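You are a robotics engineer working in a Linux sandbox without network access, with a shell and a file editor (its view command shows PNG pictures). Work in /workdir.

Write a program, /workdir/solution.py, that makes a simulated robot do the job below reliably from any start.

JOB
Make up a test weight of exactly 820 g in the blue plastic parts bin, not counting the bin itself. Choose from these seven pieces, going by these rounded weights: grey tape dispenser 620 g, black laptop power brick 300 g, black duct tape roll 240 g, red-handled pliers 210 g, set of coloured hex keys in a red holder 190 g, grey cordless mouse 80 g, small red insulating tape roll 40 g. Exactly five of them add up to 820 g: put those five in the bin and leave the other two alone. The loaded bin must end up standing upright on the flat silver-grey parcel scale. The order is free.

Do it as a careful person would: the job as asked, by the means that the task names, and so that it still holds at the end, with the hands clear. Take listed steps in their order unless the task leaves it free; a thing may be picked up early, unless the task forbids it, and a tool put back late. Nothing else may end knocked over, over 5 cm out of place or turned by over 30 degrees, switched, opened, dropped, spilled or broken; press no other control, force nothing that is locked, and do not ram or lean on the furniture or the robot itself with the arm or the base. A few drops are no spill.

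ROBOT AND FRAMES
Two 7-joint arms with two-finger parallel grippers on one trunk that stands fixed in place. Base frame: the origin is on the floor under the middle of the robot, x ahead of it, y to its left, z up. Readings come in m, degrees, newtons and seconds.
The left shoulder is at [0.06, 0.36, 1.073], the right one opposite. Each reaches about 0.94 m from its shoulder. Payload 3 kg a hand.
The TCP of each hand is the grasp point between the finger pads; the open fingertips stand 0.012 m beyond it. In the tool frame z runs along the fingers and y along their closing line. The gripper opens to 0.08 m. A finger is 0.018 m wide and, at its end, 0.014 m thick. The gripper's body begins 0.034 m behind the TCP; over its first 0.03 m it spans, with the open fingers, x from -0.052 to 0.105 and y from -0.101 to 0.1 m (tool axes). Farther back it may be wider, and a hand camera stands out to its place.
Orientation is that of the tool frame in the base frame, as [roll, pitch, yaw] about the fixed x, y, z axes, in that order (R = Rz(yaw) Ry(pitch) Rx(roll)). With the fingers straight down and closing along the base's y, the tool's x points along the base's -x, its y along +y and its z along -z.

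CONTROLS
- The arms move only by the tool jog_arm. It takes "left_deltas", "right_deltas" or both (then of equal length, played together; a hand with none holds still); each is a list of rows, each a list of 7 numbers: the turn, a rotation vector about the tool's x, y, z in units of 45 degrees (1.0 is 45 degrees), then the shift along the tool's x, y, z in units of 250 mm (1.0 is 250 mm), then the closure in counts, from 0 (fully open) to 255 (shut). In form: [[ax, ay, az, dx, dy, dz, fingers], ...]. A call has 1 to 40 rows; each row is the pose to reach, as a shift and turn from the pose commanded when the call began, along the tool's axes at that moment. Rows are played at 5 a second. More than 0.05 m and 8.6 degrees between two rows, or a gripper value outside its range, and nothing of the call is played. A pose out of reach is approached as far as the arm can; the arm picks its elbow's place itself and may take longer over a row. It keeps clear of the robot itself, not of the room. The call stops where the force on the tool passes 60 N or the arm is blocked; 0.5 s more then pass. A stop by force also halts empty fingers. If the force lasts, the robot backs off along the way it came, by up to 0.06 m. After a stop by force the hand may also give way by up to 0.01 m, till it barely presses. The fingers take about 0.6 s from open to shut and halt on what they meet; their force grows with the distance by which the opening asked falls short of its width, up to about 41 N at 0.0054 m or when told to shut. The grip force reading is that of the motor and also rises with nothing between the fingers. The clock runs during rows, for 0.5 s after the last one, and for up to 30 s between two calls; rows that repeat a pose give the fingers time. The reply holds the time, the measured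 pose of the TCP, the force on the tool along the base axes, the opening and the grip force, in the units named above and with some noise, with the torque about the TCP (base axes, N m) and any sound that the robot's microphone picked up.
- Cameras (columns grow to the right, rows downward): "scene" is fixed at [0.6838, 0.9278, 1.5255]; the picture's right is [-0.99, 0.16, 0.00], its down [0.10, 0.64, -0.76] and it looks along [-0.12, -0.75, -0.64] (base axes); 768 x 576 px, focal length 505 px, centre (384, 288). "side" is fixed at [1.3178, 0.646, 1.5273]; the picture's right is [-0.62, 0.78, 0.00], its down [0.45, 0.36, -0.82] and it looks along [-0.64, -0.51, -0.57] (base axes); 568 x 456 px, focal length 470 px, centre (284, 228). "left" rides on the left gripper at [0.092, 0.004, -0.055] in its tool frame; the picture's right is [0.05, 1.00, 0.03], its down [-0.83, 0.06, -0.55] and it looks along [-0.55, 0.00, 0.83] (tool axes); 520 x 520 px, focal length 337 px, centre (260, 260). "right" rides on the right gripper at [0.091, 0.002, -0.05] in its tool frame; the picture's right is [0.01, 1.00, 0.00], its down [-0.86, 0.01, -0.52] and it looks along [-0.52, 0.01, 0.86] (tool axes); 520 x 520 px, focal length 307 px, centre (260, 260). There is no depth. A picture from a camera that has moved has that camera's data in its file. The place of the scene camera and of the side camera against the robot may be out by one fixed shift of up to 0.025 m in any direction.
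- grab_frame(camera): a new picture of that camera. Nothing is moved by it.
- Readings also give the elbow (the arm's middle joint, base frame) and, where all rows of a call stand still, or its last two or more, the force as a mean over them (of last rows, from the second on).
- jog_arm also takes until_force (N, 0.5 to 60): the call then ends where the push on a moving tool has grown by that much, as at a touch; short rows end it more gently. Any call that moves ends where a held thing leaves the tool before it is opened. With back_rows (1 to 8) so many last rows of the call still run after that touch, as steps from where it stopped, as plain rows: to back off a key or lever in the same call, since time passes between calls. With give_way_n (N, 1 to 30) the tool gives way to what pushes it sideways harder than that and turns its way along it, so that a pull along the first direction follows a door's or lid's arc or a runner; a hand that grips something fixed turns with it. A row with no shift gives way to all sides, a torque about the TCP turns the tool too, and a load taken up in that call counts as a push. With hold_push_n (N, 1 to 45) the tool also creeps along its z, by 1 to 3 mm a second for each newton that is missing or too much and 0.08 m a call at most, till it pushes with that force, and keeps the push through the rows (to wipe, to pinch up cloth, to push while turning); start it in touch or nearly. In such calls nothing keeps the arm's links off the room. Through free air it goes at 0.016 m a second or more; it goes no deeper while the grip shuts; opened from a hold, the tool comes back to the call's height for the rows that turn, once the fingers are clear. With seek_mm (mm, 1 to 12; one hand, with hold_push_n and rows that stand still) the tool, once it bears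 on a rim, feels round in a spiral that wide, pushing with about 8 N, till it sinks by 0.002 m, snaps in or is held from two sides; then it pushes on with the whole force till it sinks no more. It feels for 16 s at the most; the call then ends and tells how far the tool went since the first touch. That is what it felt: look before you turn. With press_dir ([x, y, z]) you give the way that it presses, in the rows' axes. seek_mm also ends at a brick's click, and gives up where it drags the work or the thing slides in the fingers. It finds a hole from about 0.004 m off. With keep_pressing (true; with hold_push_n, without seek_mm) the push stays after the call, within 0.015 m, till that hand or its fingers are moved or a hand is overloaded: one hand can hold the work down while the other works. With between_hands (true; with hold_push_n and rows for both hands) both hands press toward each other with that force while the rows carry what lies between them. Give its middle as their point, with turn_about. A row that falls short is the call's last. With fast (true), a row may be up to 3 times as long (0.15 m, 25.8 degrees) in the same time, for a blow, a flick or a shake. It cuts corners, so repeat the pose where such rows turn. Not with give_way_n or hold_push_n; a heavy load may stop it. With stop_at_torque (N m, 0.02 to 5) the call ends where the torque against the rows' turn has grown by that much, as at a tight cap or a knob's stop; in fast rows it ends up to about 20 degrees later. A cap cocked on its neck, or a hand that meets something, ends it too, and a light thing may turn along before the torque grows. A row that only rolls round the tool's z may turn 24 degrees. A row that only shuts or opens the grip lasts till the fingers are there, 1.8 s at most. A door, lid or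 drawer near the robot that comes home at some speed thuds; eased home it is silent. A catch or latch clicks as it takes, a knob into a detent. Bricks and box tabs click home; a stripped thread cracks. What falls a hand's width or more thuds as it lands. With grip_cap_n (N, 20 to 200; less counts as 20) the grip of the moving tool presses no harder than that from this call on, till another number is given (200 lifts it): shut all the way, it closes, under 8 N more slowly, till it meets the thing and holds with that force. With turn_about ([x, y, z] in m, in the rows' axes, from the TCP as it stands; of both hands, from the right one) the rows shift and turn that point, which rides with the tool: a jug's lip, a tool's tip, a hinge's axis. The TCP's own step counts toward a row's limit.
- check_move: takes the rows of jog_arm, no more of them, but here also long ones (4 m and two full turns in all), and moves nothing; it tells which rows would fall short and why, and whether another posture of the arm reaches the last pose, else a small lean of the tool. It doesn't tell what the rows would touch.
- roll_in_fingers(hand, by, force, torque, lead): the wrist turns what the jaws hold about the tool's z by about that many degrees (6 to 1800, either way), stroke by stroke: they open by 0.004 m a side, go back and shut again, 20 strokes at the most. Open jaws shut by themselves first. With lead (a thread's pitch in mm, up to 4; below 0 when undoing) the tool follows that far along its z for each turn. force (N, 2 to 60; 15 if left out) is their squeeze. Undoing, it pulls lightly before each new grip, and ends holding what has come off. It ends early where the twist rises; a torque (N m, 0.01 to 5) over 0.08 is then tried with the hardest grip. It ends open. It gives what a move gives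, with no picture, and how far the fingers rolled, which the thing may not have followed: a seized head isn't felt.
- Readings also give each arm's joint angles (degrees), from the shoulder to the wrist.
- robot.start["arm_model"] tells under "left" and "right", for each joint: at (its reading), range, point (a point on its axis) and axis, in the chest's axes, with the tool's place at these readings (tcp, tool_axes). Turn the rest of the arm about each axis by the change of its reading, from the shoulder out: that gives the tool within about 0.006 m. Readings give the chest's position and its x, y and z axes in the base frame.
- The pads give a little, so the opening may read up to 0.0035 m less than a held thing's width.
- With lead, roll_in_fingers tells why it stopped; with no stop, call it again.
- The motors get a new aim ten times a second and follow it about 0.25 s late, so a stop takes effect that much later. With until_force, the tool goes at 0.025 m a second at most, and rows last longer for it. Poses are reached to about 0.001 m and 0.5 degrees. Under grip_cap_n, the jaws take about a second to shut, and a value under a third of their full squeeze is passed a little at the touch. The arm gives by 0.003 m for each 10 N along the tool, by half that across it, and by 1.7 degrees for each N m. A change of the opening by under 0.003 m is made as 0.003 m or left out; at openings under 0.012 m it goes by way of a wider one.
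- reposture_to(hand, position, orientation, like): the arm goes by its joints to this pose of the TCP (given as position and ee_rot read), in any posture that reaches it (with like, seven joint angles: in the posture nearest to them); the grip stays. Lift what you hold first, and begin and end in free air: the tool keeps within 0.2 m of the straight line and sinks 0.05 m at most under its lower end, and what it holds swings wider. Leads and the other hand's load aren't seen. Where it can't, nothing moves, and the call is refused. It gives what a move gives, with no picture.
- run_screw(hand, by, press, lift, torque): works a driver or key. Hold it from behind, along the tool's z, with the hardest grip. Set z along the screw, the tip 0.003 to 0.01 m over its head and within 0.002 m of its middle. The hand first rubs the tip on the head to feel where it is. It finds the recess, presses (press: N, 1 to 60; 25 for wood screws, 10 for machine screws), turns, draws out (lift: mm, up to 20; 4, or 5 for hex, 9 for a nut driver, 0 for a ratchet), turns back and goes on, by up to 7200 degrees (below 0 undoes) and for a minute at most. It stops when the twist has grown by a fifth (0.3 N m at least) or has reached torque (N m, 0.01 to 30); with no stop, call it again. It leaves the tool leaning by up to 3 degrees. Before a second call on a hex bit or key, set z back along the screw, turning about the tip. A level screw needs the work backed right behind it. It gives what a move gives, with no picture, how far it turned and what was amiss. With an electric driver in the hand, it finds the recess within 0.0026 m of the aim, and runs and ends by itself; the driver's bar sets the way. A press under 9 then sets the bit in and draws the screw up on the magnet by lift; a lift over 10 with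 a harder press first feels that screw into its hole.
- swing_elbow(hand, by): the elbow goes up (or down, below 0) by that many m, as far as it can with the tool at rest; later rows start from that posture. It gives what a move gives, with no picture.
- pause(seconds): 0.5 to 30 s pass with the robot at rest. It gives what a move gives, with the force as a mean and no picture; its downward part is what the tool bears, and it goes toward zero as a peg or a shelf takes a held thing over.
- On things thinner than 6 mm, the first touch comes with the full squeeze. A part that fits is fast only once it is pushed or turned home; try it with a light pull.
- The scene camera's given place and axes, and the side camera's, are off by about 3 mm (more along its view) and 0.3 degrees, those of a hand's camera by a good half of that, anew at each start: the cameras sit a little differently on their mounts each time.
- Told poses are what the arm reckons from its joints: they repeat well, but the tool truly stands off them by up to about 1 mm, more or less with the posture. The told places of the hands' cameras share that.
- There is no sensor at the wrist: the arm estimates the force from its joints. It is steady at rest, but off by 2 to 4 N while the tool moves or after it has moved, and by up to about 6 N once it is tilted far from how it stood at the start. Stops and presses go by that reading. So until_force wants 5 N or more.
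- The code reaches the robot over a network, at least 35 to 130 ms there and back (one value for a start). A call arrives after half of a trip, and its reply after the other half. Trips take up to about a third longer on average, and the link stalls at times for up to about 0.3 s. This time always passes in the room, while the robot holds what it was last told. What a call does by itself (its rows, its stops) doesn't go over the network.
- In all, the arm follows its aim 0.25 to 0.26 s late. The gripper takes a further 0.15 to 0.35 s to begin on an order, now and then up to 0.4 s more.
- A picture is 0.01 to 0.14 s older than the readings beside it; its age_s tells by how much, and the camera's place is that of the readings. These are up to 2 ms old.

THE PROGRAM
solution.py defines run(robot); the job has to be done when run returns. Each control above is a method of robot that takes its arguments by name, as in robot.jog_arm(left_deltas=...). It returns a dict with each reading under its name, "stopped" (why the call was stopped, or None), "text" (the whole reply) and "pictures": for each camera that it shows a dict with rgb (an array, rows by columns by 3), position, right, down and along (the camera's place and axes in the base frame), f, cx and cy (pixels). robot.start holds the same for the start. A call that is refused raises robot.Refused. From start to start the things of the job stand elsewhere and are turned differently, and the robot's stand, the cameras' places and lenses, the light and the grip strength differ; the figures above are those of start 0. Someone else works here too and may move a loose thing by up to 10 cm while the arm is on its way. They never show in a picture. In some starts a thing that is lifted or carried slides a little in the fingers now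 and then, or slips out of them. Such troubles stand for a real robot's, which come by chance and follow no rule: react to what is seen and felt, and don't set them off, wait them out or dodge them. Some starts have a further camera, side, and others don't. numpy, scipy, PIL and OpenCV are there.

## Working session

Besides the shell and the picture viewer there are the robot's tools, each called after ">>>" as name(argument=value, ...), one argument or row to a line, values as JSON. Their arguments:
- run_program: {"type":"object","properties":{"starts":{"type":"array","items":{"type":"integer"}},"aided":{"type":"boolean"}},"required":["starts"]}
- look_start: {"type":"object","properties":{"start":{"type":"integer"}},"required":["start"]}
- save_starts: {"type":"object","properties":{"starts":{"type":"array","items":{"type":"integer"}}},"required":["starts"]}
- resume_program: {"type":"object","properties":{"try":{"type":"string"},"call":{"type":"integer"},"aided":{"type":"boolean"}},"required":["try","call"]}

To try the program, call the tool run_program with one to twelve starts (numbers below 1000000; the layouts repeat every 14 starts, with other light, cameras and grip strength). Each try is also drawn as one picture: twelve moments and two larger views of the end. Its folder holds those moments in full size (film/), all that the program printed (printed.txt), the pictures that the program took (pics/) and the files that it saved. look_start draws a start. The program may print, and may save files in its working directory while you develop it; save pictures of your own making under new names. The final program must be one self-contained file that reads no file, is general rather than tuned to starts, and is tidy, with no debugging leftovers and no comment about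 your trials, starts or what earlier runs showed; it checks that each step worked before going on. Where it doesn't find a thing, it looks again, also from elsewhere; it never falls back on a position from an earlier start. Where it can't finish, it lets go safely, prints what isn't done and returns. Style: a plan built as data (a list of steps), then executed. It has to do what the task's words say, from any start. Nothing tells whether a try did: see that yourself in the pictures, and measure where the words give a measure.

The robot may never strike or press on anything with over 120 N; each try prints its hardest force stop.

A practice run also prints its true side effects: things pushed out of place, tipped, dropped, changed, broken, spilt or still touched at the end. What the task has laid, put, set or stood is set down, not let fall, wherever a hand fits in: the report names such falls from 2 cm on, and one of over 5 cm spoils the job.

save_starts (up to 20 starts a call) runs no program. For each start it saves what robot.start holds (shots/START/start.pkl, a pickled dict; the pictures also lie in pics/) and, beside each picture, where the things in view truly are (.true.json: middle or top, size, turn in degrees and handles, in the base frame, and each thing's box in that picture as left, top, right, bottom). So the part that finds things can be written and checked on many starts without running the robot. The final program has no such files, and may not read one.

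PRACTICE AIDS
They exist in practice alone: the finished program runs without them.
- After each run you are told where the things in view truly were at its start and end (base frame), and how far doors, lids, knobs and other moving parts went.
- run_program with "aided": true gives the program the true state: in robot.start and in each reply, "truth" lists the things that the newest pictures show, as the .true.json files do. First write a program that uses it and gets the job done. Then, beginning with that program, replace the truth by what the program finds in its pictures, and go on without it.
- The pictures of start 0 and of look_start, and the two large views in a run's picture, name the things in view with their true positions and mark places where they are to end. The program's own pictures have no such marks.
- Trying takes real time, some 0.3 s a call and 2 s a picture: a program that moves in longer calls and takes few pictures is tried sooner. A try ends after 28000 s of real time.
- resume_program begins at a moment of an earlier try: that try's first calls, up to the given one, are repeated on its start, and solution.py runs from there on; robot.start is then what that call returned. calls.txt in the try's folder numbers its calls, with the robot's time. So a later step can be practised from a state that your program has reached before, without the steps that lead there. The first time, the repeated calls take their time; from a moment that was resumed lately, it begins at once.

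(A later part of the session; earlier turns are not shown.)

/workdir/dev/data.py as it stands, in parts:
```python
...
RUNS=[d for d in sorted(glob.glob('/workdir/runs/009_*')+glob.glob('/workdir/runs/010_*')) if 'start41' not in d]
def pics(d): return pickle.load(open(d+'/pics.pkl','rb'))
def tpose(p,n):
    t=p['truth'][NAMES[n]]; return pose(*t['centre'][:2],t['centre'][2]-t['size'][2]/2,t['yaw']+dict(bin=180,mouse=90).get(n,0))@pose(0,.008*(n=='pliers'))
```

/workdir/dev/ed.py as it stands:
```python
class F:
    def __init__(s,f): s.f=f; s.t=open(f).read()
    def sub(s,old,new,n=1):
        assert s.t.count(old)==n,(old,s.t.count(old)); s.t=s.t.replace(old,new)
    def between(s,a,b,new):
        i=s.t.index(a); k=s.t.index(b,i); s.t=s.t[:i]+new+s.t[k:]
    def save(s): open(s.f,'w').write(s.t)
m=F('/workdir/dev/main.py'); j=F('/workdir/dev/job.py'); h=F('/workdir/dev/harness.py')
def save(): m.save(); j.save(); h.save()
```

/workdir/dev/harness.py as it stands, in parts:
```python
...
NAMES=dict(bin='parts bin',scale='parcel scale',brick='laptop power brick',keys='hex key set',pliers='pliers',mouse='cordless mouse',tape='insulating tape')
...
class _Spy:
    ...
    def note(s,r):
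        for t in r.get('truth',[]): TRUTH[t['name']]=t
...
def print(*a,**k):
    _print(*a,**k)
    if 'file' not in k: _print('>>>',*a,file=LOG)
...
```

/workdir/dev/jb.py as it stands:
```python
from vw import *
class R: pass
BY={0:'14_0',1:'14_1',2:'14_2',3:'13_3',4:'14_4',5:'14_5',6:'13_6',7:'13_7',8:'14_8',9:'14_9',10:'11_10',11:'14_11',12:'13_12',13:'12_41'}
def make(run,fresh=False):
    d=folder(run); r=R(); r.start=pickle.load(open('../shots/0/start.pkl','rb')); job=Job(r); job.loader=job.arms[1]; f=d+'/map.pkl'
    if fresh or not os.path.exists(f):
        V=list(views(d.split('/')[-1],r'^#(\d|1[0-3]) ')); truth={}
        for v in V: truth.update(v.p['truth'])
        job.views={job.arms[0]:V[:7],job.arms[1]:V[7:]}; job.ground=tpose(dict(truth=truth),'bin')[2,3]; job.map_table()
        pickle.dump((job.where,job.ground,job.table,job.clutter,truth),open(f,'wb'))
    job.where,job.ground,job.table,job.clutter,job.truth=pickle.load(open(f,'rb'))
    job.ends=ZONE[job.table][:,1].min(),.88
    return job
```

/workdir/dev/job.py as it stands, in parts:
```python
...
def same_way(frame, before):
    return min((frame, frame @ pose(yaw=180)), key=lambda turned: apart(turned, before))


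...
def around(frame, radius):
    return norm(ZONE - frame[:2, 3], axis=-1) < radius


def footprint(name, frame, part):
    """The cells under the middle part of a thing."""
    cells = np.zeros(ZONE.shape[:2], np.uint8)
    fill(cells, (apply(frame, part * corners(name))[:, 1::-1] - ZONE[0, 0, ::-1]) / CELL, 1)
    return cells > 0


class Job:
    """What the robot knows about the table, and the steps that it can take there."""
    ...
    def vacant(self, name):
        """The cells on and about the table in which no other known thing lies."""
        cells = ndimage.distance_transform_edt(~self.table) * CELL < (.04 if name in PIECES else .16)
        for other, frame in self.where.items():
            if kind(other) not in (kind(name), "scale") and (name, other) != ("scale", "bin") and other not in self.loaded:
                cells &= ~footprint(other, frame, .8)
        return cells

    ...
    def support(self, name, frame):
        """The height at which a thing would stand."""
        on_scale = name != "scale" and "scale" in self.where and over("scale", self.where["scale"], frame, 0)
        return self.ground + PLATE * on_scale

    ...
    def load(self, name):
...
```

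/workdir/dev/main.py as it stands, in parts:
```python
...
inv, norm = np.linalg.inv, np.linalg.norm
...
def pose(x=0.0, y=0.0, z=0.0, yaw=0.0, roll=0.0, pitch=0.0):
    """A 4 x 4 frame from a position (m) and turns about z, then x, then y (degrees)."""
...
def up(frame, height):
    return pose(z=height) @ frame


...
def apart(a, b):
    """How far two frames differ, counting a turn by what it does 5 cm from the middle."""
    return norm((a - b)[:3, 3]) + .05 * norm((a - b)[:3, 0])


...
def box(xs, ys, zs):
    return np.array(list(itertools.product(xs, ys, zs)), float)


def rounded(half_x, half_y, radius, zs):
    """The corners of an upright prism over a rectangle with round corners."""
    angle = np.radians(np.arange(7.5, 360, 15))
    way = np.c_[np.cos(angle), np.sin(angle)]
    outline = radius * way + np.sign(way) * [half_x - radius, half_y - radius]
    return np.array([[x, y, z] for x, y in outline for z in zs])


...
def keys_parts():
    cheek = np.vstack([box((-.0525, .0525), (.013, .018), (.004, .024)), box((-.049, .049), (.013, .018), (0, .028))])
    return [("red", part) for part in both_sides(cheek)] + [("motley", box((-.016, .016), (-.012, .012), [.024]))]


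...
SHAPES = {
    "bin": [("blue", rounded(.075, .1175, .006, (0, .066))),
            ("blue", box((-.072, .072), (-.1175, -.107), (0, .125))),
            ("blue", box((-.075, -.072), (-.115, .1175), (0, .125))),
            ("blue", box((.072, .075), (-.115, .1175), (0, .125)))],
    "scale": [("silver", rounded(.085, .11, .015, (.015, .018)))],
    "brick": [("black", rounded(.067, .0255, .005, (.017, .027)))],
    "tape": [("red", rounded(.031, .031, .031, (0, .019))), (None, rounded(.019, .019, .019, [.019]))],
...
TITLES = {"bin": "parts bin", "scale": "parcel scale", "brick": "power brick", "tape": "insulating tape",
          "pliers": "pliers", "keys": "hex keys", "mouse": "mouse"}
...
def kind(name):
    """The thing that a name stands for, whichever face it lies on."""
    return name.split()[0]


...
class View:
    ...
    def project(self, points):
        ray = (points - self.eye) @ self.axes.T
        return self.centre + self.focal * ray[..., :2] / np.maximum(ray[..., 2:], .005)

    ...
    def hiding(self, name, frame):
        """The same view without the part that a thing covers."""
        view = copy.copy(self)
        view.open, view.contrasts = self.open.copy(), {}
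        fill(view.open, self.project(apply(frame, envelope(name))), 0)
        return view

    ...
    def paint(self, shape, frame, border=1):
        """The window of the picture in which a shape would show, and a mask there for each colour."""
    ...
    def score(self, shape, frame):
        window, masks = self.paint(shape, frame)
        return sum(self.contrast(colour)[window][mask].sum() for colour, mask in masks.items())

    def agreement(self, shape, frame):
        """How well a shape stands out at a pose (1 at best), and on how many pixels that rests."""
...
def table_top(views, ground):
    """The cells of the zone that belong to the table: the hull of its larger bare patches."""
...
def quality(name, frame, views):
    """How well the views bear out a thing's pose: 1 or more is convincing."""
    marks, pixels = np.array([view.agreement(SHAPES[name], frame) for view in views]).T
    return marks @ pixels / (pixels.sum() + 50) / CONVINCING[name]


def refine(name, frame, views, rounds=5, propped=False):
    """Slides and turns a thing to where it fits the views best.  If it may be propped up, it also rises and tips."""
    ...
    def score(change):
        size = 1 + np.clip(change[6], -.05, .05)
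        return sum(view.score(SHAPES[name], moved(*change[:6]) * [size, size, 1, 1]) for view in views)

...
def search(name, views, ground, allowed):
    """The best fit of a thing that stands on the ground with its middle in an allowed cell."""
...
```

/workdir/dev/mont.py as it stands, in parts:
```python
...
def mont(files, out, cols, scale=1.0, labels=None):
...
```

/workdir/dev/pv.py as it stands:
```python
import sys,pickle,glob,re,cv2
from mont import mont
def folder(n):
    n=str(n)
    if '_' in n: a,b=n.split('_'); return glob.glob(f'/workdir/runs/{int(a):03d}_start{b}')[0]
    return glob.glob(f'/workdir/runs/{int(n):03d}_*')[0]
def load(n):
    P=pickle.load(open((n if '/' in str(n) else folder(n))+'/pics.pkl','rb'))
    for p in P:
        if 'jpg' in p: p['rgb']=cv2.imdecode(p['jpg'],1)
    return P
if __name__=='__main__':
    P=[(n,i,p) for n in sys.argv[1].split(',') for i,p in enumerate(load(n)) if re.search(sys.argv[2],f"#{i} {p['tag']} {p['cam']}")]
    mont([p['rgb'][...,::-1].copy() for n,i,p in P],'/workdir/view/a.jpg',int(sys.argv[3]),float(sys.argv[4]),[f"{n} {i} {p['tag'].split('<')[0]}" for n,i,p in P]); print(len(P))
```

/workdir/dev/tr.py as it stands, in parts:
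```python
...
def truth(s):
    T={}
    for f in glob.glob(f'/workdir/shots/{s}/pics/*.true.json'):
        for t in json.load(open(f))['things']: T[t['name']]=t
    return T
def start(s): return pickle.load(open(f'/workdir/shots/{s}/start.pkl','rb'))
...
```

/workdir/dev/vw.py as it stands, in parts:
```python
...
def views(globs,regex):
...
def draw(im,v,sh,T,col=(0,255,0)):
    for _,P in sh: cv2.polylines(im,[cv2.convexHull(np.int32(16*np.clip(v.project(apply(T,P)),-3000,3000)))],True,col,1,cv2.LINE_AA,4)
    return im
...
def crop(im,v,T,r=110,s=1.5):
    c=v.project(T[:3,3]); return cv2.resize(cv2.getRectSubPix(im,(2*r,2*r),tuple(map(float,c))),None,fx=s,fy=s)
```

View /workdir/view/a.jpg

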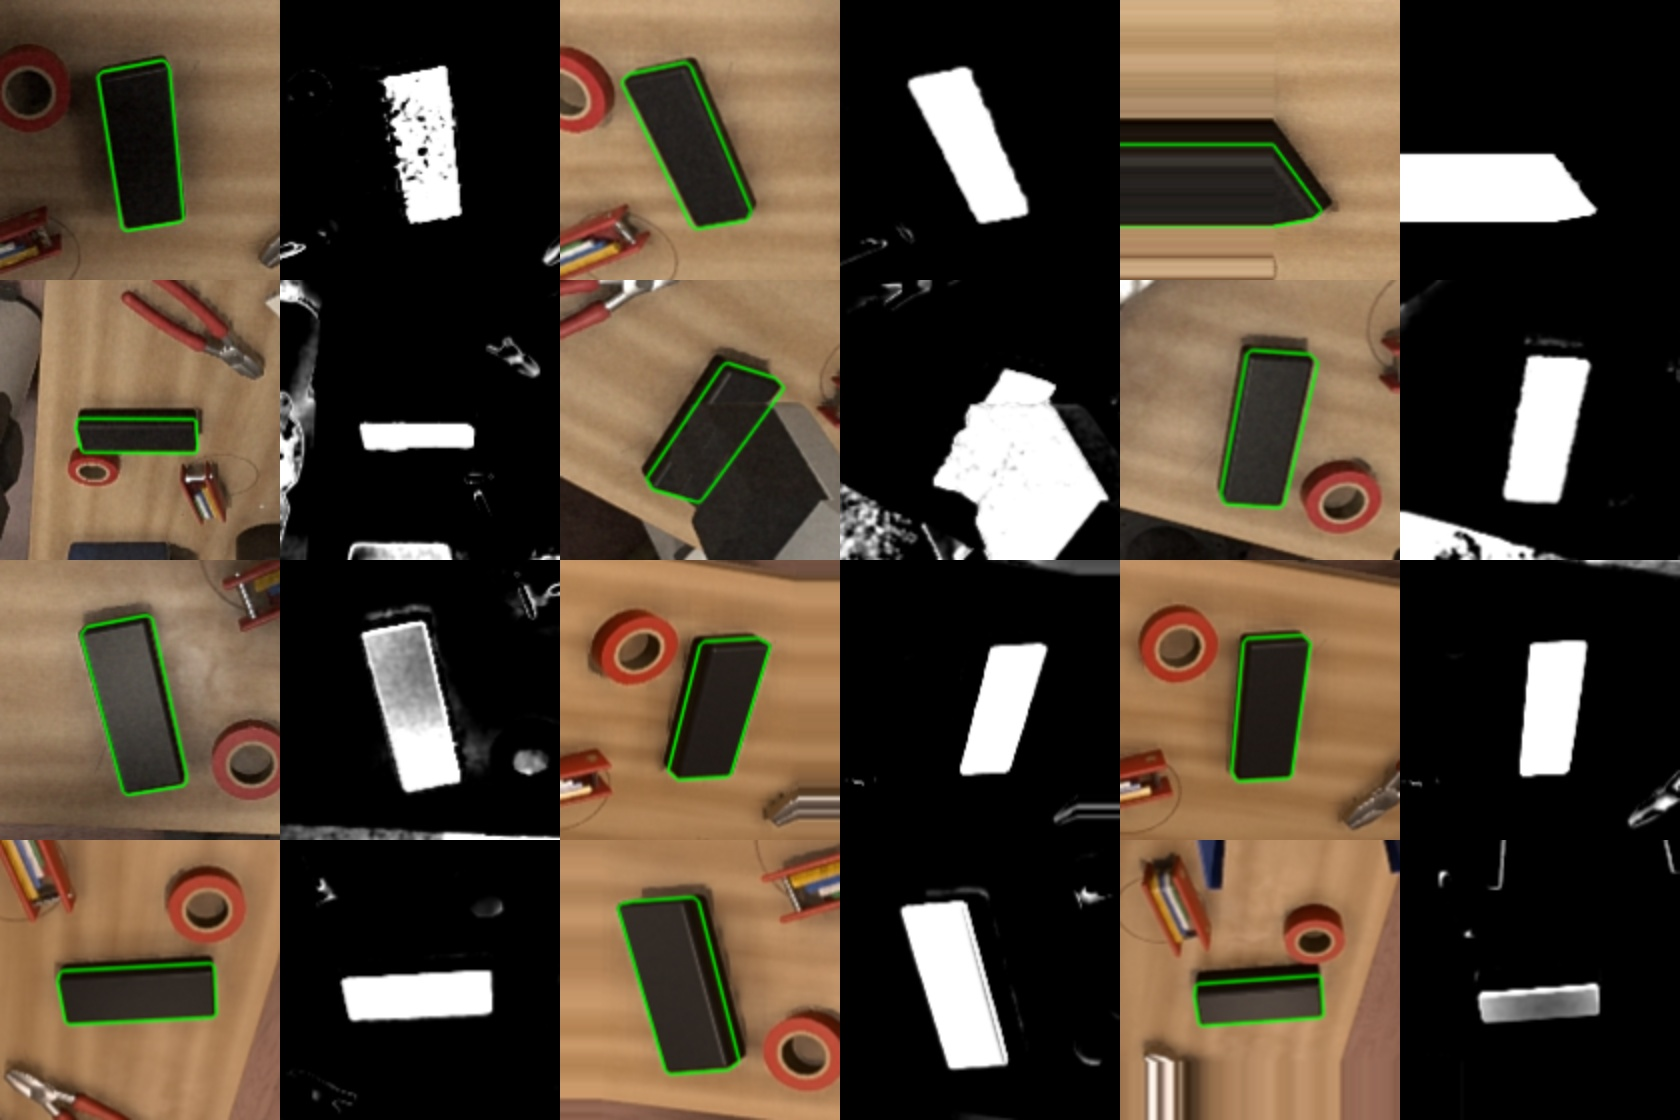

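```bash
cd /workdir; ls -d runs/*/pics.pkl | sed 's/runs\///; s/\/pics.pkl//' | tr '\n' ' '; du -sh runs; df -h . | tail -1; cat dev/data.py | head -30; cat dev/x9.py
```

```text
002_start0 003_start4 004_start6 005_start7 006_start4 007_start9 008_start9 009_start15 009_start17 009_start20 009_start22 009_start24 009_start25 009_start26 010_start28 010_start30 010_start32 010_start33 010_start35 010_start37 010_start41 011_start0 011_start1 011_start10 011_start11 011_start12 011_start3 011_start41 011_start6 012_start0 012_start1 012_start41 012_start6 013_start0 013_start1 013_start11 013_start12 013_start3 013_start4 013_start6 013_start7 014_start0 014_start1 014_start11 014_start2 014_start4 014_start5 014_start8 014_start9 015_start0 015_start1 015_start12 015_start13 015_start2 015_start4 015_start5 015_start9 016_start0 016_start1 016_start13 016_start6 016_start8 016_start9 017_start18 017_start2 018_start0 018_start10 018_start11 018_start13 018_start3 018_start5 018_start7 018_start9 4.2G	runs
/dev/vda        252G  5.7G   76G   8% /
import pickle,glob,numpy as np
from p1 import pose,NAMES,inv,wrap,heading,DOWN
RUNS=[d for d in sorted(glob.glob('/workdir/runs/009_*')+glob.glob('/workdir/runs/010_*')) if 'start41' not in d]
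def pics(d): return pickle.load(open(d+'/pics.pkl','rb'))
def tpose(p,n):
    t=p['truth'][NAMES[n]]; return pose(*t['centre'][:2],t['centre'][2]-t['size'][2]/2,t['yaw']+dict(bin=180,mouse=90).get(n,0))@pose(0,.008*(n=='pliers'))
from jb import *
import time
NAMES.update({n:NAMES[kind(n)] for n in SHAPES})
def resurvey(run,call):
    L=open(folder(run)+'/log.txt').read().split('\n'); ids=[]
    for l in L:
        m=re.match(r'\s*(\d+)\s+pic#(\d+) . tour',l)
        if m and int(m[1])>call and len(ids)<14: ids.append(m[2])
    return list(views(folder(run).split('/')[-1],r'^#(%s) '%'|'.join(ids)))
if __name__=='__main__':
  ims=[];lab=[]
  for run,call,name in [('16_0',192,'brick'),('16_13',151,'brick'),('16_8',113,'brick'),('16_6',99,'bin'),('16_1',571,'pliers'),('16_9',420,'tape'),('16_13',459,'mouse'),('15_5',125,'keys'),('16_9',115,'brick'),('16_0',57,'bin'),('16_9',695,'pliers'),('16_0',480,'mouse'),('16_1',242,'keys'),('15_4',237,'tape')]:
    job=make(run); V=resurvey(run,call); truth={}
    for v in V: truth.update(v.p['truth'])
    job.note('bin',tpose(dict(truth=truth),'bin')); t=truth[NAMES[name]]; o=[]
    job.where={n:job.where[n] for n in list(TITLES)[:list(TITLES).index(name)]+['scale']}
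    for job.dropped in([],[name]):
        t0=time.time(); f=job.locate(name,V,pose(t['centre'][0]+.03,t['centre'][1]-.03,job.ground,10),2); T=f.frame; hh=corners(f.name)[:,2].max()/2
        o.append('%s q%.2f err %s tilt %.0f %.0fs'%(f.name,f.quality,np.round(1000*(apply(T,np.array([0,0,hh]))-t['centre'])),np.degrees(np.arccos(min(1,T[2,2]))),time.time()-t0))
    print(run,'true tilt',t['tilt'],*o,sep=' | ')
    v=min(V,key=lambda v:norm(v.project(T[:3,3])-[260,200])+300*norm(v.eye-T[:3,3])); ims.append(crop(draw(bgr(v),v,SHAPES[f.name],T),v,T,110 if name=='bin' else 70,1.3 if name=='bin' else 2.04)[:284,:284]); lab.append(run)
  mont(ims,'/workdir/view/a.jpg',5,1,lab)
```

```bash
cd /workdir/dev; cat > y2.py <<'E'
from jb import *
NAMES.update({n:NAMES[kind(n)] for n in SHAPES})
RUNS={}
for d in sorted(glob.glob('/workdir/runs/*/pics.pkl')):
    r=d.split('/')[-2]
    if int(r[:3])>=9 and r!='010_start41' and int(r[:3])!=16: RUNS[int(r.split('start')[1])]=r
def survey(r):
    V=list(views(r,r'^#(\d|1[0-3]) ')); truth={}
    for v in V: truth.update(v.p['truth'])
    return V,dict(truth=truth)
if __name__=='__main__':
  VAR={'a':(.067,.0255,(.017,.027)),'b':(.067,.0255,(.023,.027)),'c':(.067,.0255,(.026,.027)),'d':(.066,.025,(.023,.027))}
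  S=[];C=[]
  for s,r in sorted(RUNS.items()):
    V,t=survey(r); N=[v for v in views(r,'look_at.* brick ')][:3]; o=[];c=[]
    for k,(x,y,z) in VAR.items():
        SHAPES['brick']=[('black',rounded(x,y,.005,z))]
        T=tpose(t,'brick'); F=refine('brick',T,V); o.append((quality('brick',F,V),1000*apart(F,T)))
        c.append([(quality('brick',F,[v]),1000*apart(F,T)) for v in N for T in [tpose(v.p,'brick')] for F in [refine('brick',T,[v])]])
    S.append(o); c=np.array(c).reshape(len(VAR),-1,2); C+=list(c.transpose(1,0,2)); print(s,np.round(np.array(o)[:,0],2),*np.round(c[...,0].T,2))
  for X in S,C:
    X=np.array(X); print(X[...,0].mean(0),X[...,0].min(0),X[...,1].mean(0),X[...,1].max(0))
E
time python3 y2.py
```

```text
0 [1.35 1.23 1.2  1.28] [1.97 1.97 1.97 2.07] [1.96 1.96 1.96 2.01]
1 [1.3  1.32 1.31 1.38] [1.97 2.01 2.03 2.05] [1.75 1.75 1.75 1.91]
2 [1.43 1.44 1.35 1.47]
3 [1.2  1.03 0.98 1.06] [1.9  1.9  1.9  2.01] [1.83 1.83 1.83 1.95] [1.84 1.84 1.84 2.01]
4 [1.44 1.28 1.22 1.33] [1.93 1.93 1.93 2.03] [1.97 1.97 1.97 2.05]
5 [1.28 1.45 1.36 1.54] [1.78 1.78 1.78 1.98] [1.89 1.89 1.89 1.98]
6 [1.05 1.17 1.17 1.27] [1.57 1.57 1.57 1.75] [1.81 1.81 1.81 1.96]
7 [1.13 1.41 1.33 1.48] [1.87 1.9  1.91 2.03] [1.72 1.72 1.72 1.89]
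8 [1.33 1.47 1.45 1.56] [2.   2.   2.   2.09] [1.87 1.87 1.87 2.05]
9 [1.22 1.43 1.4  1.53] [1.77 1.77 1.77 1.92] [1.85 1.85 1.85 1.97]
10 [0.72 1.01 1.13 1.18] [0. 0. 0. 0.] [0.   0.28 0.31 0.28] [0. 0. 0. 0.]
11 [1.27 1.41 1.39 1.48] [1.77 1.82 1.83 1.95] [1.81 1.81 1.81 1.94]
12 [1.19 1.05 1.01 1.11] [1.92 1.94 1.93 1.96] [1.97 1.97 1.97 2.05]
13 [1.36 1.36 1.3  1.46] [1.79 1.79 1.79 1.96] [1.77 1.77 1.77 1.96]Traceback (most recent call last):
  File "/workdir/dev/y2.py", line 15, in <module>
    V,t=survey(r); N=[v for v in views(r,'look_at.* brick ')][:3]; o=[];c=[]
        ~~~~~~^^^
  File "/workdir/dev/y2.py", line 8, in survey
    V=list(views(r,r'^#(\d|1[0-3]) ')); truth={}
  File "/workdir/dev/vw.py", line 28, in views
    p['rgb']=cv2.imdecode(p['jpg'],1)
                          ~^^^^^^^
KeyError: 'jpg'

real	0m29.266s
user	0m28.150s
sys	0m1.145s
```

```bash
cd /workdir/dev; sed -i "s/                p\['rgb'\]=cv2.imdecode(p\['jpg'\],1)/                if 'jpg' in p: p['rgb']=cv2.imdecode(p['jpg'],1)/" vw.py; python3 - <<'E'
import pickle
for r in ['009_start15','010_start28','011_start41','012_start41']:
    P=pickle.load(open(f'/workdir/runs/{r}/pics.pkl','rb')); print(r,len(P),[ (p['tag'][:22],p['cam'][0]) for p in P[:26]])
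E
```

```text
009_start15 18 [('start', 'l'), ('start', 'r'), ('survey', 'r'), ('survey', 'r'), ('survey', 'r'), ('survey', 'r'), ('near scale', 'r'), ('near bin', 'r'), ('survey', 'l'), ('survey', 'l'), ('survey', 'l'), ('survey', 'l'), ('survey', 'l'), ('near tape', 'l'), ('near keys', 'l'), ('near mouse', 'l'), ('near brick', 'l'), ('near pliers', 'l')]
010_start28 18 [('start', 'l'), ('start', 'r'), ('survey', 'r'), ('survey', 'r'), ('survey', 'r'), ('survey', 'r'), ('near scale', 'r'), ('near bin', 'r'), ('survey', 'l'), ('survey', 'l'), ('survey', 'l'), ('survey', 'l'), ('survey', 'l'), ('near tape', 'l'), ('near keys', 'l'), ('near mouse', 'l'), ('near brick', 'l'), ('near pliers', 'l')]
011_start41 14 [(' ', 'l'), (' ', 'l'), (' ', 'l'), (' ', 'l'), (' ', 'l'), (' ', 'l'), (' ', 'l'), (' ', 'r'), (' ', 'r'), (' ', 'r'), (' ', 'r'), (' ', 'r'), (' ', 'r'), (' ', 'r')]
012_start41 21 [('tour<survey ', 'l'), ('tour<survey ', 'l'), ('tour<survey ', 'l'), ('tour<survey ', 'l'), ('tour<survey ', 'l'), ('tour<survey ', 'l'), ('tour<survey ', 'l'), ('tour<survey ', 'r'), ('tour<survey ', 'r'), ('tour<survey ', 'r'), ('tour<survey ', 'r'), ('tour<survey ', 'r'), ('tour<survey ', 'r'), ('tour<survey ', 'r'), ('look_at<inspect<move_b', 'r'), ('look_at<inspect<pick b', 'r'), ('pick<move_bin bin', 'r'), ('set_down<move_bin bin', 'r'), ('look_at<inspect<check_', 'r'), (' ', 'l'), (' ', 'r')]
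```

```bash
cd /workdir/dev; sed -i "s/if int(r\[:3\])>=9 and r!='010_start41' and int(r\[:3\])!=16/if int(r[:3])>=12 and int(r[:3]) not in (16,17)/" y2.py; python3 - <<'E'
from ed import *
m.sub('"brick": [("black", rounded(.067, .0255, .005, (.017, .027)))],','"brick": [("black", rounded(.066, .025, .005, (.023, .027)))],')
save()
E
cat > y3.py <<'E'
from y2 import *
from multiprocessing import Pool
def one(a):
    s,r=a; V,t=survey(r); rr=R(); rr.start=pickle.load(open('../shots/0/start.pkl','rb')); job=Job(rr)
    job.ground=tpose(t,'bin')[2,3]; job.table=table_top(V,job.ground); out={}; ims=[]
    for name in TITLES:
        T=tpose(t,name); W=V if name=='bin' else [v.hiding('bin',job.where['bin']) for v in V]
        F=refine(name,T,W); q=quality(name,F,W); fs=[]
        for face in SHAPES:
            if kind(face)==name:
                G=search(face,W,job.ground,job.vacant(name)&~around(T,.07)); G=refine(face,up(G,job.support(name,G)-job.ground),W); fs.append((quality(face,G,W),face,G))
                if face!=name:
                    G=refine(face,search(face,W,job.ground,around(T,.05)),W); fs.append((quality(face,G,W),face+'@',G))
        out[name]=q
        for qq,face,G in fs:
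            out['~'+face]=qq
            if qq>q-.45 and '@' not in face:
                v=min(V,key=lambda v:norm(v.project(G[:3,3])-[260,200])+300*norm(v.eye-G[:3,3])); ims.append((crop(draw(bgr(v),v,SHAPES[face],G),v,G,80,1.3),f'{s} {face} {qq:.2f}/{q:.2f}'))
        job.note(name,F)
    return out,ims
if __name__=='__main__':
    L=[a for a in sorted(RUNS.items()) if re.search(sys.argv[1],a[1])]
    with Pool(2) as p: O=p.map(one,L)
    print(' '*16,*['%4d'%s for s,_ in L])
    for k in O[0][0]: print('%-16s'%k,*['%.2f'%o[k] for o,_ in O])
    I=sum((i for _,i in O),[])
    if I: mont([i for i,_ in I],'/workdir/view/a.jpg',8,1,[l for _,l in I])
E
time OMP_NUM_THREADS=1 python3 y3.py .
```

```text
                    0    1    2    3    4    5    6    7    8    9   10   11   12   13   41
bin              1.26 1.20 1.26 1.40 1.20 1.08 1.31 1.09 0.91 1.21 1.22 1.38 1.25 1.25 1.34
~bin             0.28 0.23 0.29 0.21 0.26 0.76 0.30 0.84 0.23 0.28 0.22 0.67 0.67 0.24 0.22
scale            1.98 1.95 1.81 1.79 2.05 1.66 1.96 1.74 1.58 1.95 1.69 1.92 1.81 1.59 1.58
~scale           1.99 1.94 0.79 0.64 0.61 1.67 1.97 0.58 1.57 1.96 1.68 1.91 0.81 1.00 1.58
brick            1.28 1.38 1.48 1.06 1.33 1.54 1.31 1.48 1.56 1.53 1.18 1.48 1.28 1.46 1.59
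~brick           0.38 1.36 0.49 0.39 0.36 0.65 1.26 0.47 1.52 0.41 1.19 1.48 0.39 0.56 0.42
~brick on edge   0.48 0.40 0.56 0.50 0.57 0.70 0.54 0.43 0.59 0.56 0.49 0.48 0.44 0.43 0.59
~brick on edge@  0.62 0.47 0.66 0.48 0.61 0.63 0.72 0.68 0.66 0.54 0.58 0.56 0.56 0.67 0.75
tape             1.68 1.83 1.80 1.72 1.61 1.45 1.68 1.78 1.40 1.74 1.70 1.63 1.41 1.46 1.67
~tape            0.45 0.49 0.56 0.49 0.47 0.40 0.45 0.49 0.40 0.51 0.52 0.44 0.41 0.41 0.43
~tape on edge    0.16 0.29 0.23 0.23 0.34 0.30 0.31 0.39 0.28 0.34 0.24 0.22 0.36 0.22 0.26
~tape on edge@   0.19 0.30 0.26 0.29 0.21 0.24 0.26 0.22 0.26 0.35 0.29 0.23 0.25 0.27 0.24
pliers           1.44 1.45 1.46 1.42 1.32 1.38 1.40 1.44 1.29 1.50 1.43 1.32 1.30 1.29 1.27
~pliers          0.63 0.58 0.54 0.70 0.52 0.59 0.58 0.55 0.55 0.72 0.76 0.56 0.70 0.59 1.26
~pliers ajar     0.58 0.53 0.51 0.62 0.50 0.56 0.59 0.51 0.51 0.65 0.71 0.51 0.61 0.55 0.47
~pliers ajar@    0.92 0.91 0.88 0.86 0.86 0.81 0.99 0.90 0.92 0.91 0.94 0.86 0.90 0.92 0.82
~pliers open     0.60 0.52 0.51 0.63 0.50 0.55 0.55 0.62 0.52 0.64 0.72 0.53 0.52 0.55 0.46
~pliers open@    0.85 0.82 0.85 0.85 0.80 0.82 0.79 0.86 0.79 0.88 0.83 0.81 0.82 0.81 0.78
keys             1.20 1.38 1.37 1.37 1.20 1.16 1.21 1.36 1.09 1.25 1.18 1.22 0.74 0.97 0.96
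~keys            0.45 0.62 0.45 0.45 0.42 0.53 0.58 0.53 0.51 0.53 0.56 0.16 0.49 0.53 0.61
~keys on edge    0.35 0.24 0.19 0.28 0.17 0.26 0.25 0.28 0.19 0.30 0.23 0.22 0.31 0.25 0.17
~keys on edge@   0.26 0.24 0.23 0.21 0.25 0.25 0.24 0.25 0.22 0.30 0.26 0.23 0.17 0.20 0.23
mouse            1.41 1.34 1.40 1.42 1.18 1.25 1.28 1.21 1.14 1.12 1.11 1.06 1.24 1.24 1.11
~mouse           0.54 0.67 0.55 0.67 0.53 0.87 0.61 0.66 0.77 0.26 0.89 0.52 0.61 0.30 0.64
real	3m16.987s
user	6m8.753s
sys	0m0.602s
```

View /workdir/view/a.jpg

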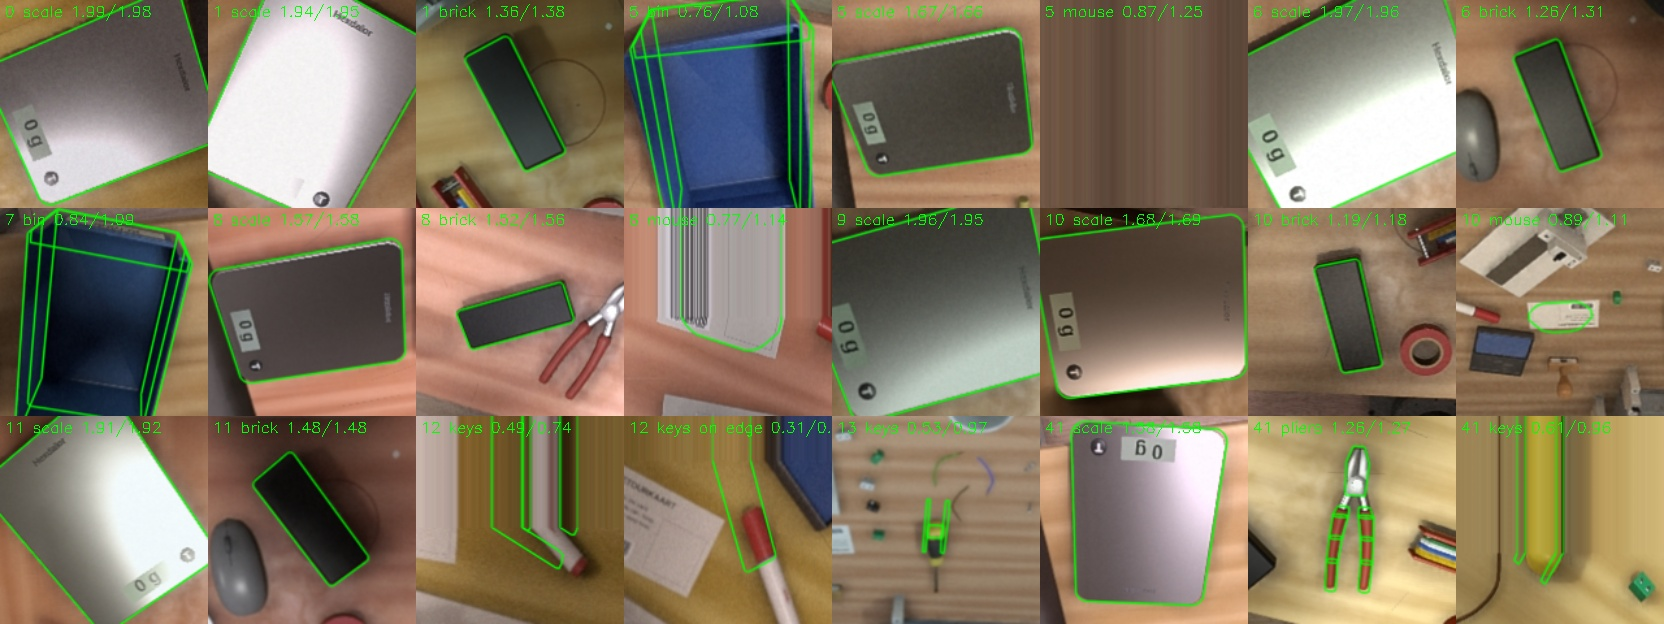

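```bash
cd /workdir/dev; cat > y4.py <<'E'
from y2 import *
for s,r in sorted(RUNS.items()):
    V,t=survey(r); N=[v for v in views(r,'look_at.* mouse ')][:2]; o=[]
    for v in V+N:
        T=tpose(t if v in V else v.p,'mouse'); w,mk=v.paint(SHAPES['mouse'],T); mk=mk['grey']&(v.open[w]>0)
        if mk.sum()>1500: o.append(np.median(v.light[w][mk])-np.percentile(v.light[v.open>0],70))
    print(s,np.round(o,2))
E
python3 y4.py
cat > y5.py <<'E'
from y2 import *
ims=[]
for s in (12,13,41):
    V,t=survey(RUNS[s]); T=refine('keys',tpose(t,'keys'),V); print(s,[(round(float(a),2),int(b)) for a,b in (v.agreement(SHAPES['keys'],T) for v in V) if b])
    for v in sorted(V,key=lambda v:-v.agreement(SHAPES['keys'],T)[1])[:4]: ims+=[crop(draw(bgr(v),v,SHAPES['keys'],T),v,T,50,2),crop(cls(v),v,T,50,2)]
mont(ims,'/workdir/view/a.jpg',8,1)
E
python3 y5.py
```

```text
0 [-0.42 -0.24 -0.32 -0.8  -0.28 -0.3  -0.14 -0.64 -0.4 ]
1 [-0.46 -0.22 -0.13 -0.39 -0.31 -0.44 -0.2 ]
2 [-0.34 -0.53 -0.37 -0.36 -0.46 -0.38 -0.58 -0.46]
3 [-0.28 -0.27 -0.27 -0.45 -0.32 -0.43 -0.23 -0.32 -0.66 -0.39]
4 [-0.94 -0.44 -0.46 -0.39 -0.56 -0.4  -0.34 -0.55 -0.33 -0.53 -0.73 -0.78]
5 [-0.52 -0.32 -0.25 -0.27 -0.64 -0.28 -0.3  -0.33 -0.21 -0.4  -0.39]
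6 [-0.12 -0.12 -0.07 -0.12 -0.19 -0.12 -0.04 -0.14 -0.45 -0.2 ]
7 [-0.96 -0.25 -0.24 -0.5  -0.52 -0.24 -0.53 -0.37]
8 [-0.28 -0.35 -0.53 -0.24 -0.27 -0.46 -0.24 -0.38 -0.84 -0.86]
9 [-0.96 -0.25 -0.21 -0.36 -0.2  -0.18 -0.23 -0.12 -0.47]
10 [-0.22 -0.68 -0.22 -0.17 -0.41 -0.28 -0.24 -0.42 -0.29]
11 [-0.53 -0.23 -0.31 -0.33 -0.12 -0.19 -0.26 -0.23 -0.25 -0.19 -0.33 -0.19]
12 [-0.27 -0.55 -0.35 -0.29 -0.53 -0.72 -0.41 -0.36 -0.38]
13 [-0.48 -0.25 -0.27 -0.8  -0.15 -0.17 -0.26 -0.18 -0.37 -0.38]
41 [-0.6  -0.32 -0.4  -0.97 -0.27 -0.31]
12 [(0.2, 1061), (0.21, 1050), (0.21, 1859), (0.3, 1207), (0.27, 1646), (0.07, 1037), (0.26, 1929), (0.23, 1861), (0.29, 1416), (0.14, 746), (0.15, 1153)]
13 [(0.31, 1674), (0.28, 1819), (0.15, 534), (0.31, 177), (0.28, 1431), (0.28, 1701), (0.27, 1433), (0.36, 1541), (0.32, 852), (0.32, 2042), (0.19, 563)]
41 [(0.33, 1589), (0.29, 1794), (0.18, 608), (0.43, 163), (0.26, 1354), (0.25, 1588), (0.29, 1243), (0.36, 1326), (0.3, 727), (0.3, 1570), (0.44, 181), (0.19, 644)]
```

View /workdir/view/a.jpg

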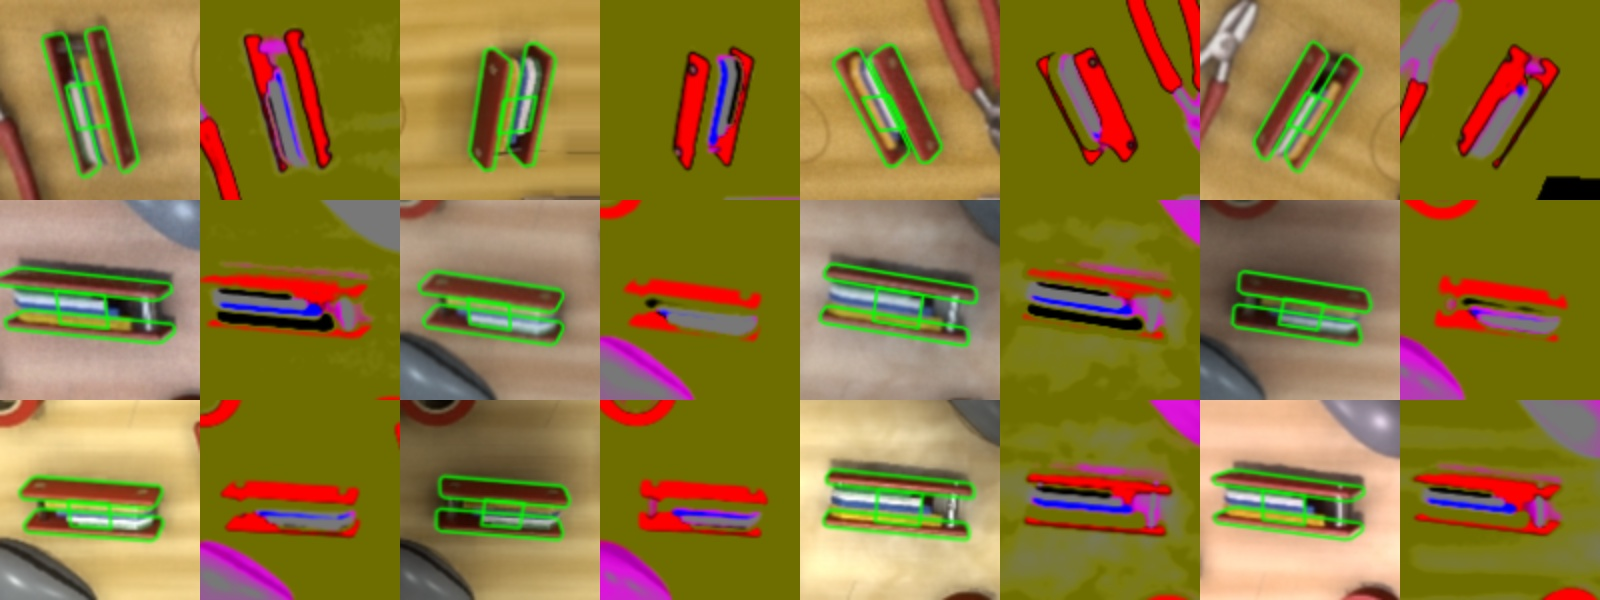

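```bash
cd /workdir/dev; cat > y6.py <<'E'
from y2 import *
from multiprocessing import Pool
K=keys_parts()
VAR={'a':K,'b':K[:2]+[(None,box((-.03,.03),(-.0125,.0125),[.023]))]+K[2:],'c':K[:2]+[(None,box((-.046,.046),(-.0125,.0125),[.022]))]+K[2:],
 'd':K[:2]+[(None,box((-.022,.048),(-.0125,.0125),[.022]))]+K[2:],
 'e':K[:2]+[('motley',box((-.022,.046),(-.012,.012),[.022]))],
 'f':K[:2]+[('motley',box((-.042,.042),(-.012,.012),[.022]))]}
def best(T,V):
    F=max((refine('keys',T@pose(yaw=y),V) for y in (0,180)),key=lambda F:sum(v.score(SHAPES['keys'],F) for v in V))
    return quality('keys',F,V),1000*apart(same_way(F,T),T)
def one(a):
    s,r=a; V,t=survey(r); N=[v for v in views(r,'look_at.* keys [lr]')][:2]; o=[];c=[]; T=tpose(t,'keys'); g=T[2,3]
    ok=table_top(V,g)&~around(T,.11)
    for n in('bin','pliers','tape','brick'): ok&=~footprint(n,tpose(t,n),.8)
    W=[v.hiding('bin',tpose(t,'bin')) for v in V]
    for k,sh in VAR.items():
        SHAPES['keys']=sh
        o.append((*best(T,W),quality('keys',search('keys',W,g,ok),W)))
        c.append([best(tpose(v.p,'keys'),[v]) for v in N])
    return o,list(np.array(c).reshape(len(VAR),-1,2).transpose(1,0,2))
with Pool(2) as p: O=p.map(one,sorted(RUNS.items()))
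S=np.array([o for o,_ in O]); C=np.array(sum((c for _,c in O),[]))
print(np.round(S[...,0].T,2)); print(np.round(S[...,2].T,2)); print(np.round(C[...,0].T,1))
for X in S,C: print(X[...,0].mean(0),X[...,0].min(0),X[...,1].mean(0),X[...,1].max(0))
E
time OMP_NUM_THREADS=1 python3 y6.py
```

```text
[[1.2  1.38 1.37 1.37 1.2  1.16 1.21 1.36 1.09 1.25 1.18 1.22 0.74 0.97 0.96]
 [1.24 1.39 1.42 1.41 1.22 1.2  1.27 1.41 1.15 1.27 1.21 1.26 0.77 1.01 0.99]
 [1.27 1.39 1.47 1.42 1.23 1.24 1.33 1.43 1.19 1.28 1.24 1.29 0.78 1.03 1.03]
 [1.29 1.4  1.47 1.44 1.27 1.25 1.34 1.46 1.19 1.3  1.25 1.28 0.79 1.05 1.05]
 [1.28 1.45 1.53 1.52 1.32 1.34 1.47 1.58 1.26 1.4  1.3  1.35 0.85 1.13 1.09]
 [1.21 1.35 1.47 1.44 1.17 1.22 1.4  1.43 1.18 1.28 1.18 1.28 0.77 1.05 0.97]]
[[0.44 0.61 0.46 0.48 0.47 0.52 0.54 0.56 0.45 0.51 0.56 0.37 0.51 0.54 0.57]
 [0.44 0.61 0.43 0.43 0.46 0.51 0.53 0.56 0.49 0.51 0.56 0.39 0.44 0.57 0.59]
 [0.44 0.61 0.45 0.5  0.44 0.51 0.58 0.53 0.5  0.56 0.57 0.32 0.45 0.58 0.58]
 [0.44 0.6  0.46 0.49 0.45 0.51 0.44 0.51 0.5  0.5  0.56 0.36 0.46 0.58 0.61]
 [0.48 0.59 0.58 0.52 0.48 0.51 0.67 0.55 0.66 0.58 0.47 0.58 0.6  0.66 0.49]
 [0.45 0.55 0.47 0.8  0.45 0.52 0.6  0.55 0.59 0.44 0.39 0.61 0.57 0.65 0.41]]
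[[1.6 1.7 1.7 1.8 1.8 1.7 1.6 1.6 1.7 1.7 1.9 1.9 1.8 2.  1.8 1.7 1.6 1.7 1.7 1.8 1.7 1.7 1.9 1.8 1.3 1.5 1.4 1.7]
 [1.6 1.7 1.8 1.8 1.9 1.7 1.7 1.6 1.7 1.7 1.9 2.  1.8 2.  1.8 1.8 1.6 1.7 1.7 1.9 1.8 1.7 2.  1.9 1.3 1.6 1.5 1.7]
 [1.6 1.8 1.9 1.9 1.9 1.7 1.7 1.7 1.7 1.7 2.  2.1 1.8 2.1 1.9 1.8 1.7 1.8 1.8 2.  1.8 1.8 2.  2.  1.4 1.6 1.5 1.8]
 [1.6 1.8 1.8 1.9 1.9 1.8 1.7 1.6 1.7 1.8 2.  2.  1.8 2.1 1.9 1.8 1.6 1.8 1.7 1.9 1.8 1.8 2.  1.9 1.4 1.6 1.5 1.7]
 [1.7 1.9 1.8 2.  1.9 1.9 1.7 1.7 1.8 1.8 2.1 2.2 2.  2.2 2.  1.9 1.8 1.9 1.8 2.1 1.8 1.8 2.2 2.  1.4 1.6 1.7 1.9]
 [1.6 1.8 1.9 1.9 1.9 1.8 1.7 1.7 1.7 1.8 2.  2.1 2.  2.1 1.9 1.8 1.7 1.9 1.7 2.  1.7 1.7 2.1 1.9 1.3 1.6 1.6 1.9]]
[1.177 1.216 1.242 1.255 1.325 1.227] [0.736 0.771 0.779 0.793 0.854 0.774] [1.429 1.631 1.392 1.445 1.694 1.738] [3.153 3.175 2.654 2.868 4.214 3.448]
[1.701 1.749 1.805 1.776 1.877 1.816] [1.282 1.324 1.385 1.354 1.362 1.34 ] [1.59  1.464 1.425 1.482 1.6   1.694] [3.936 4.143 4.435 4.435 3.354 4.516]
real	1m3.375s
user	1m57.531s
sys	0m0.626s
```

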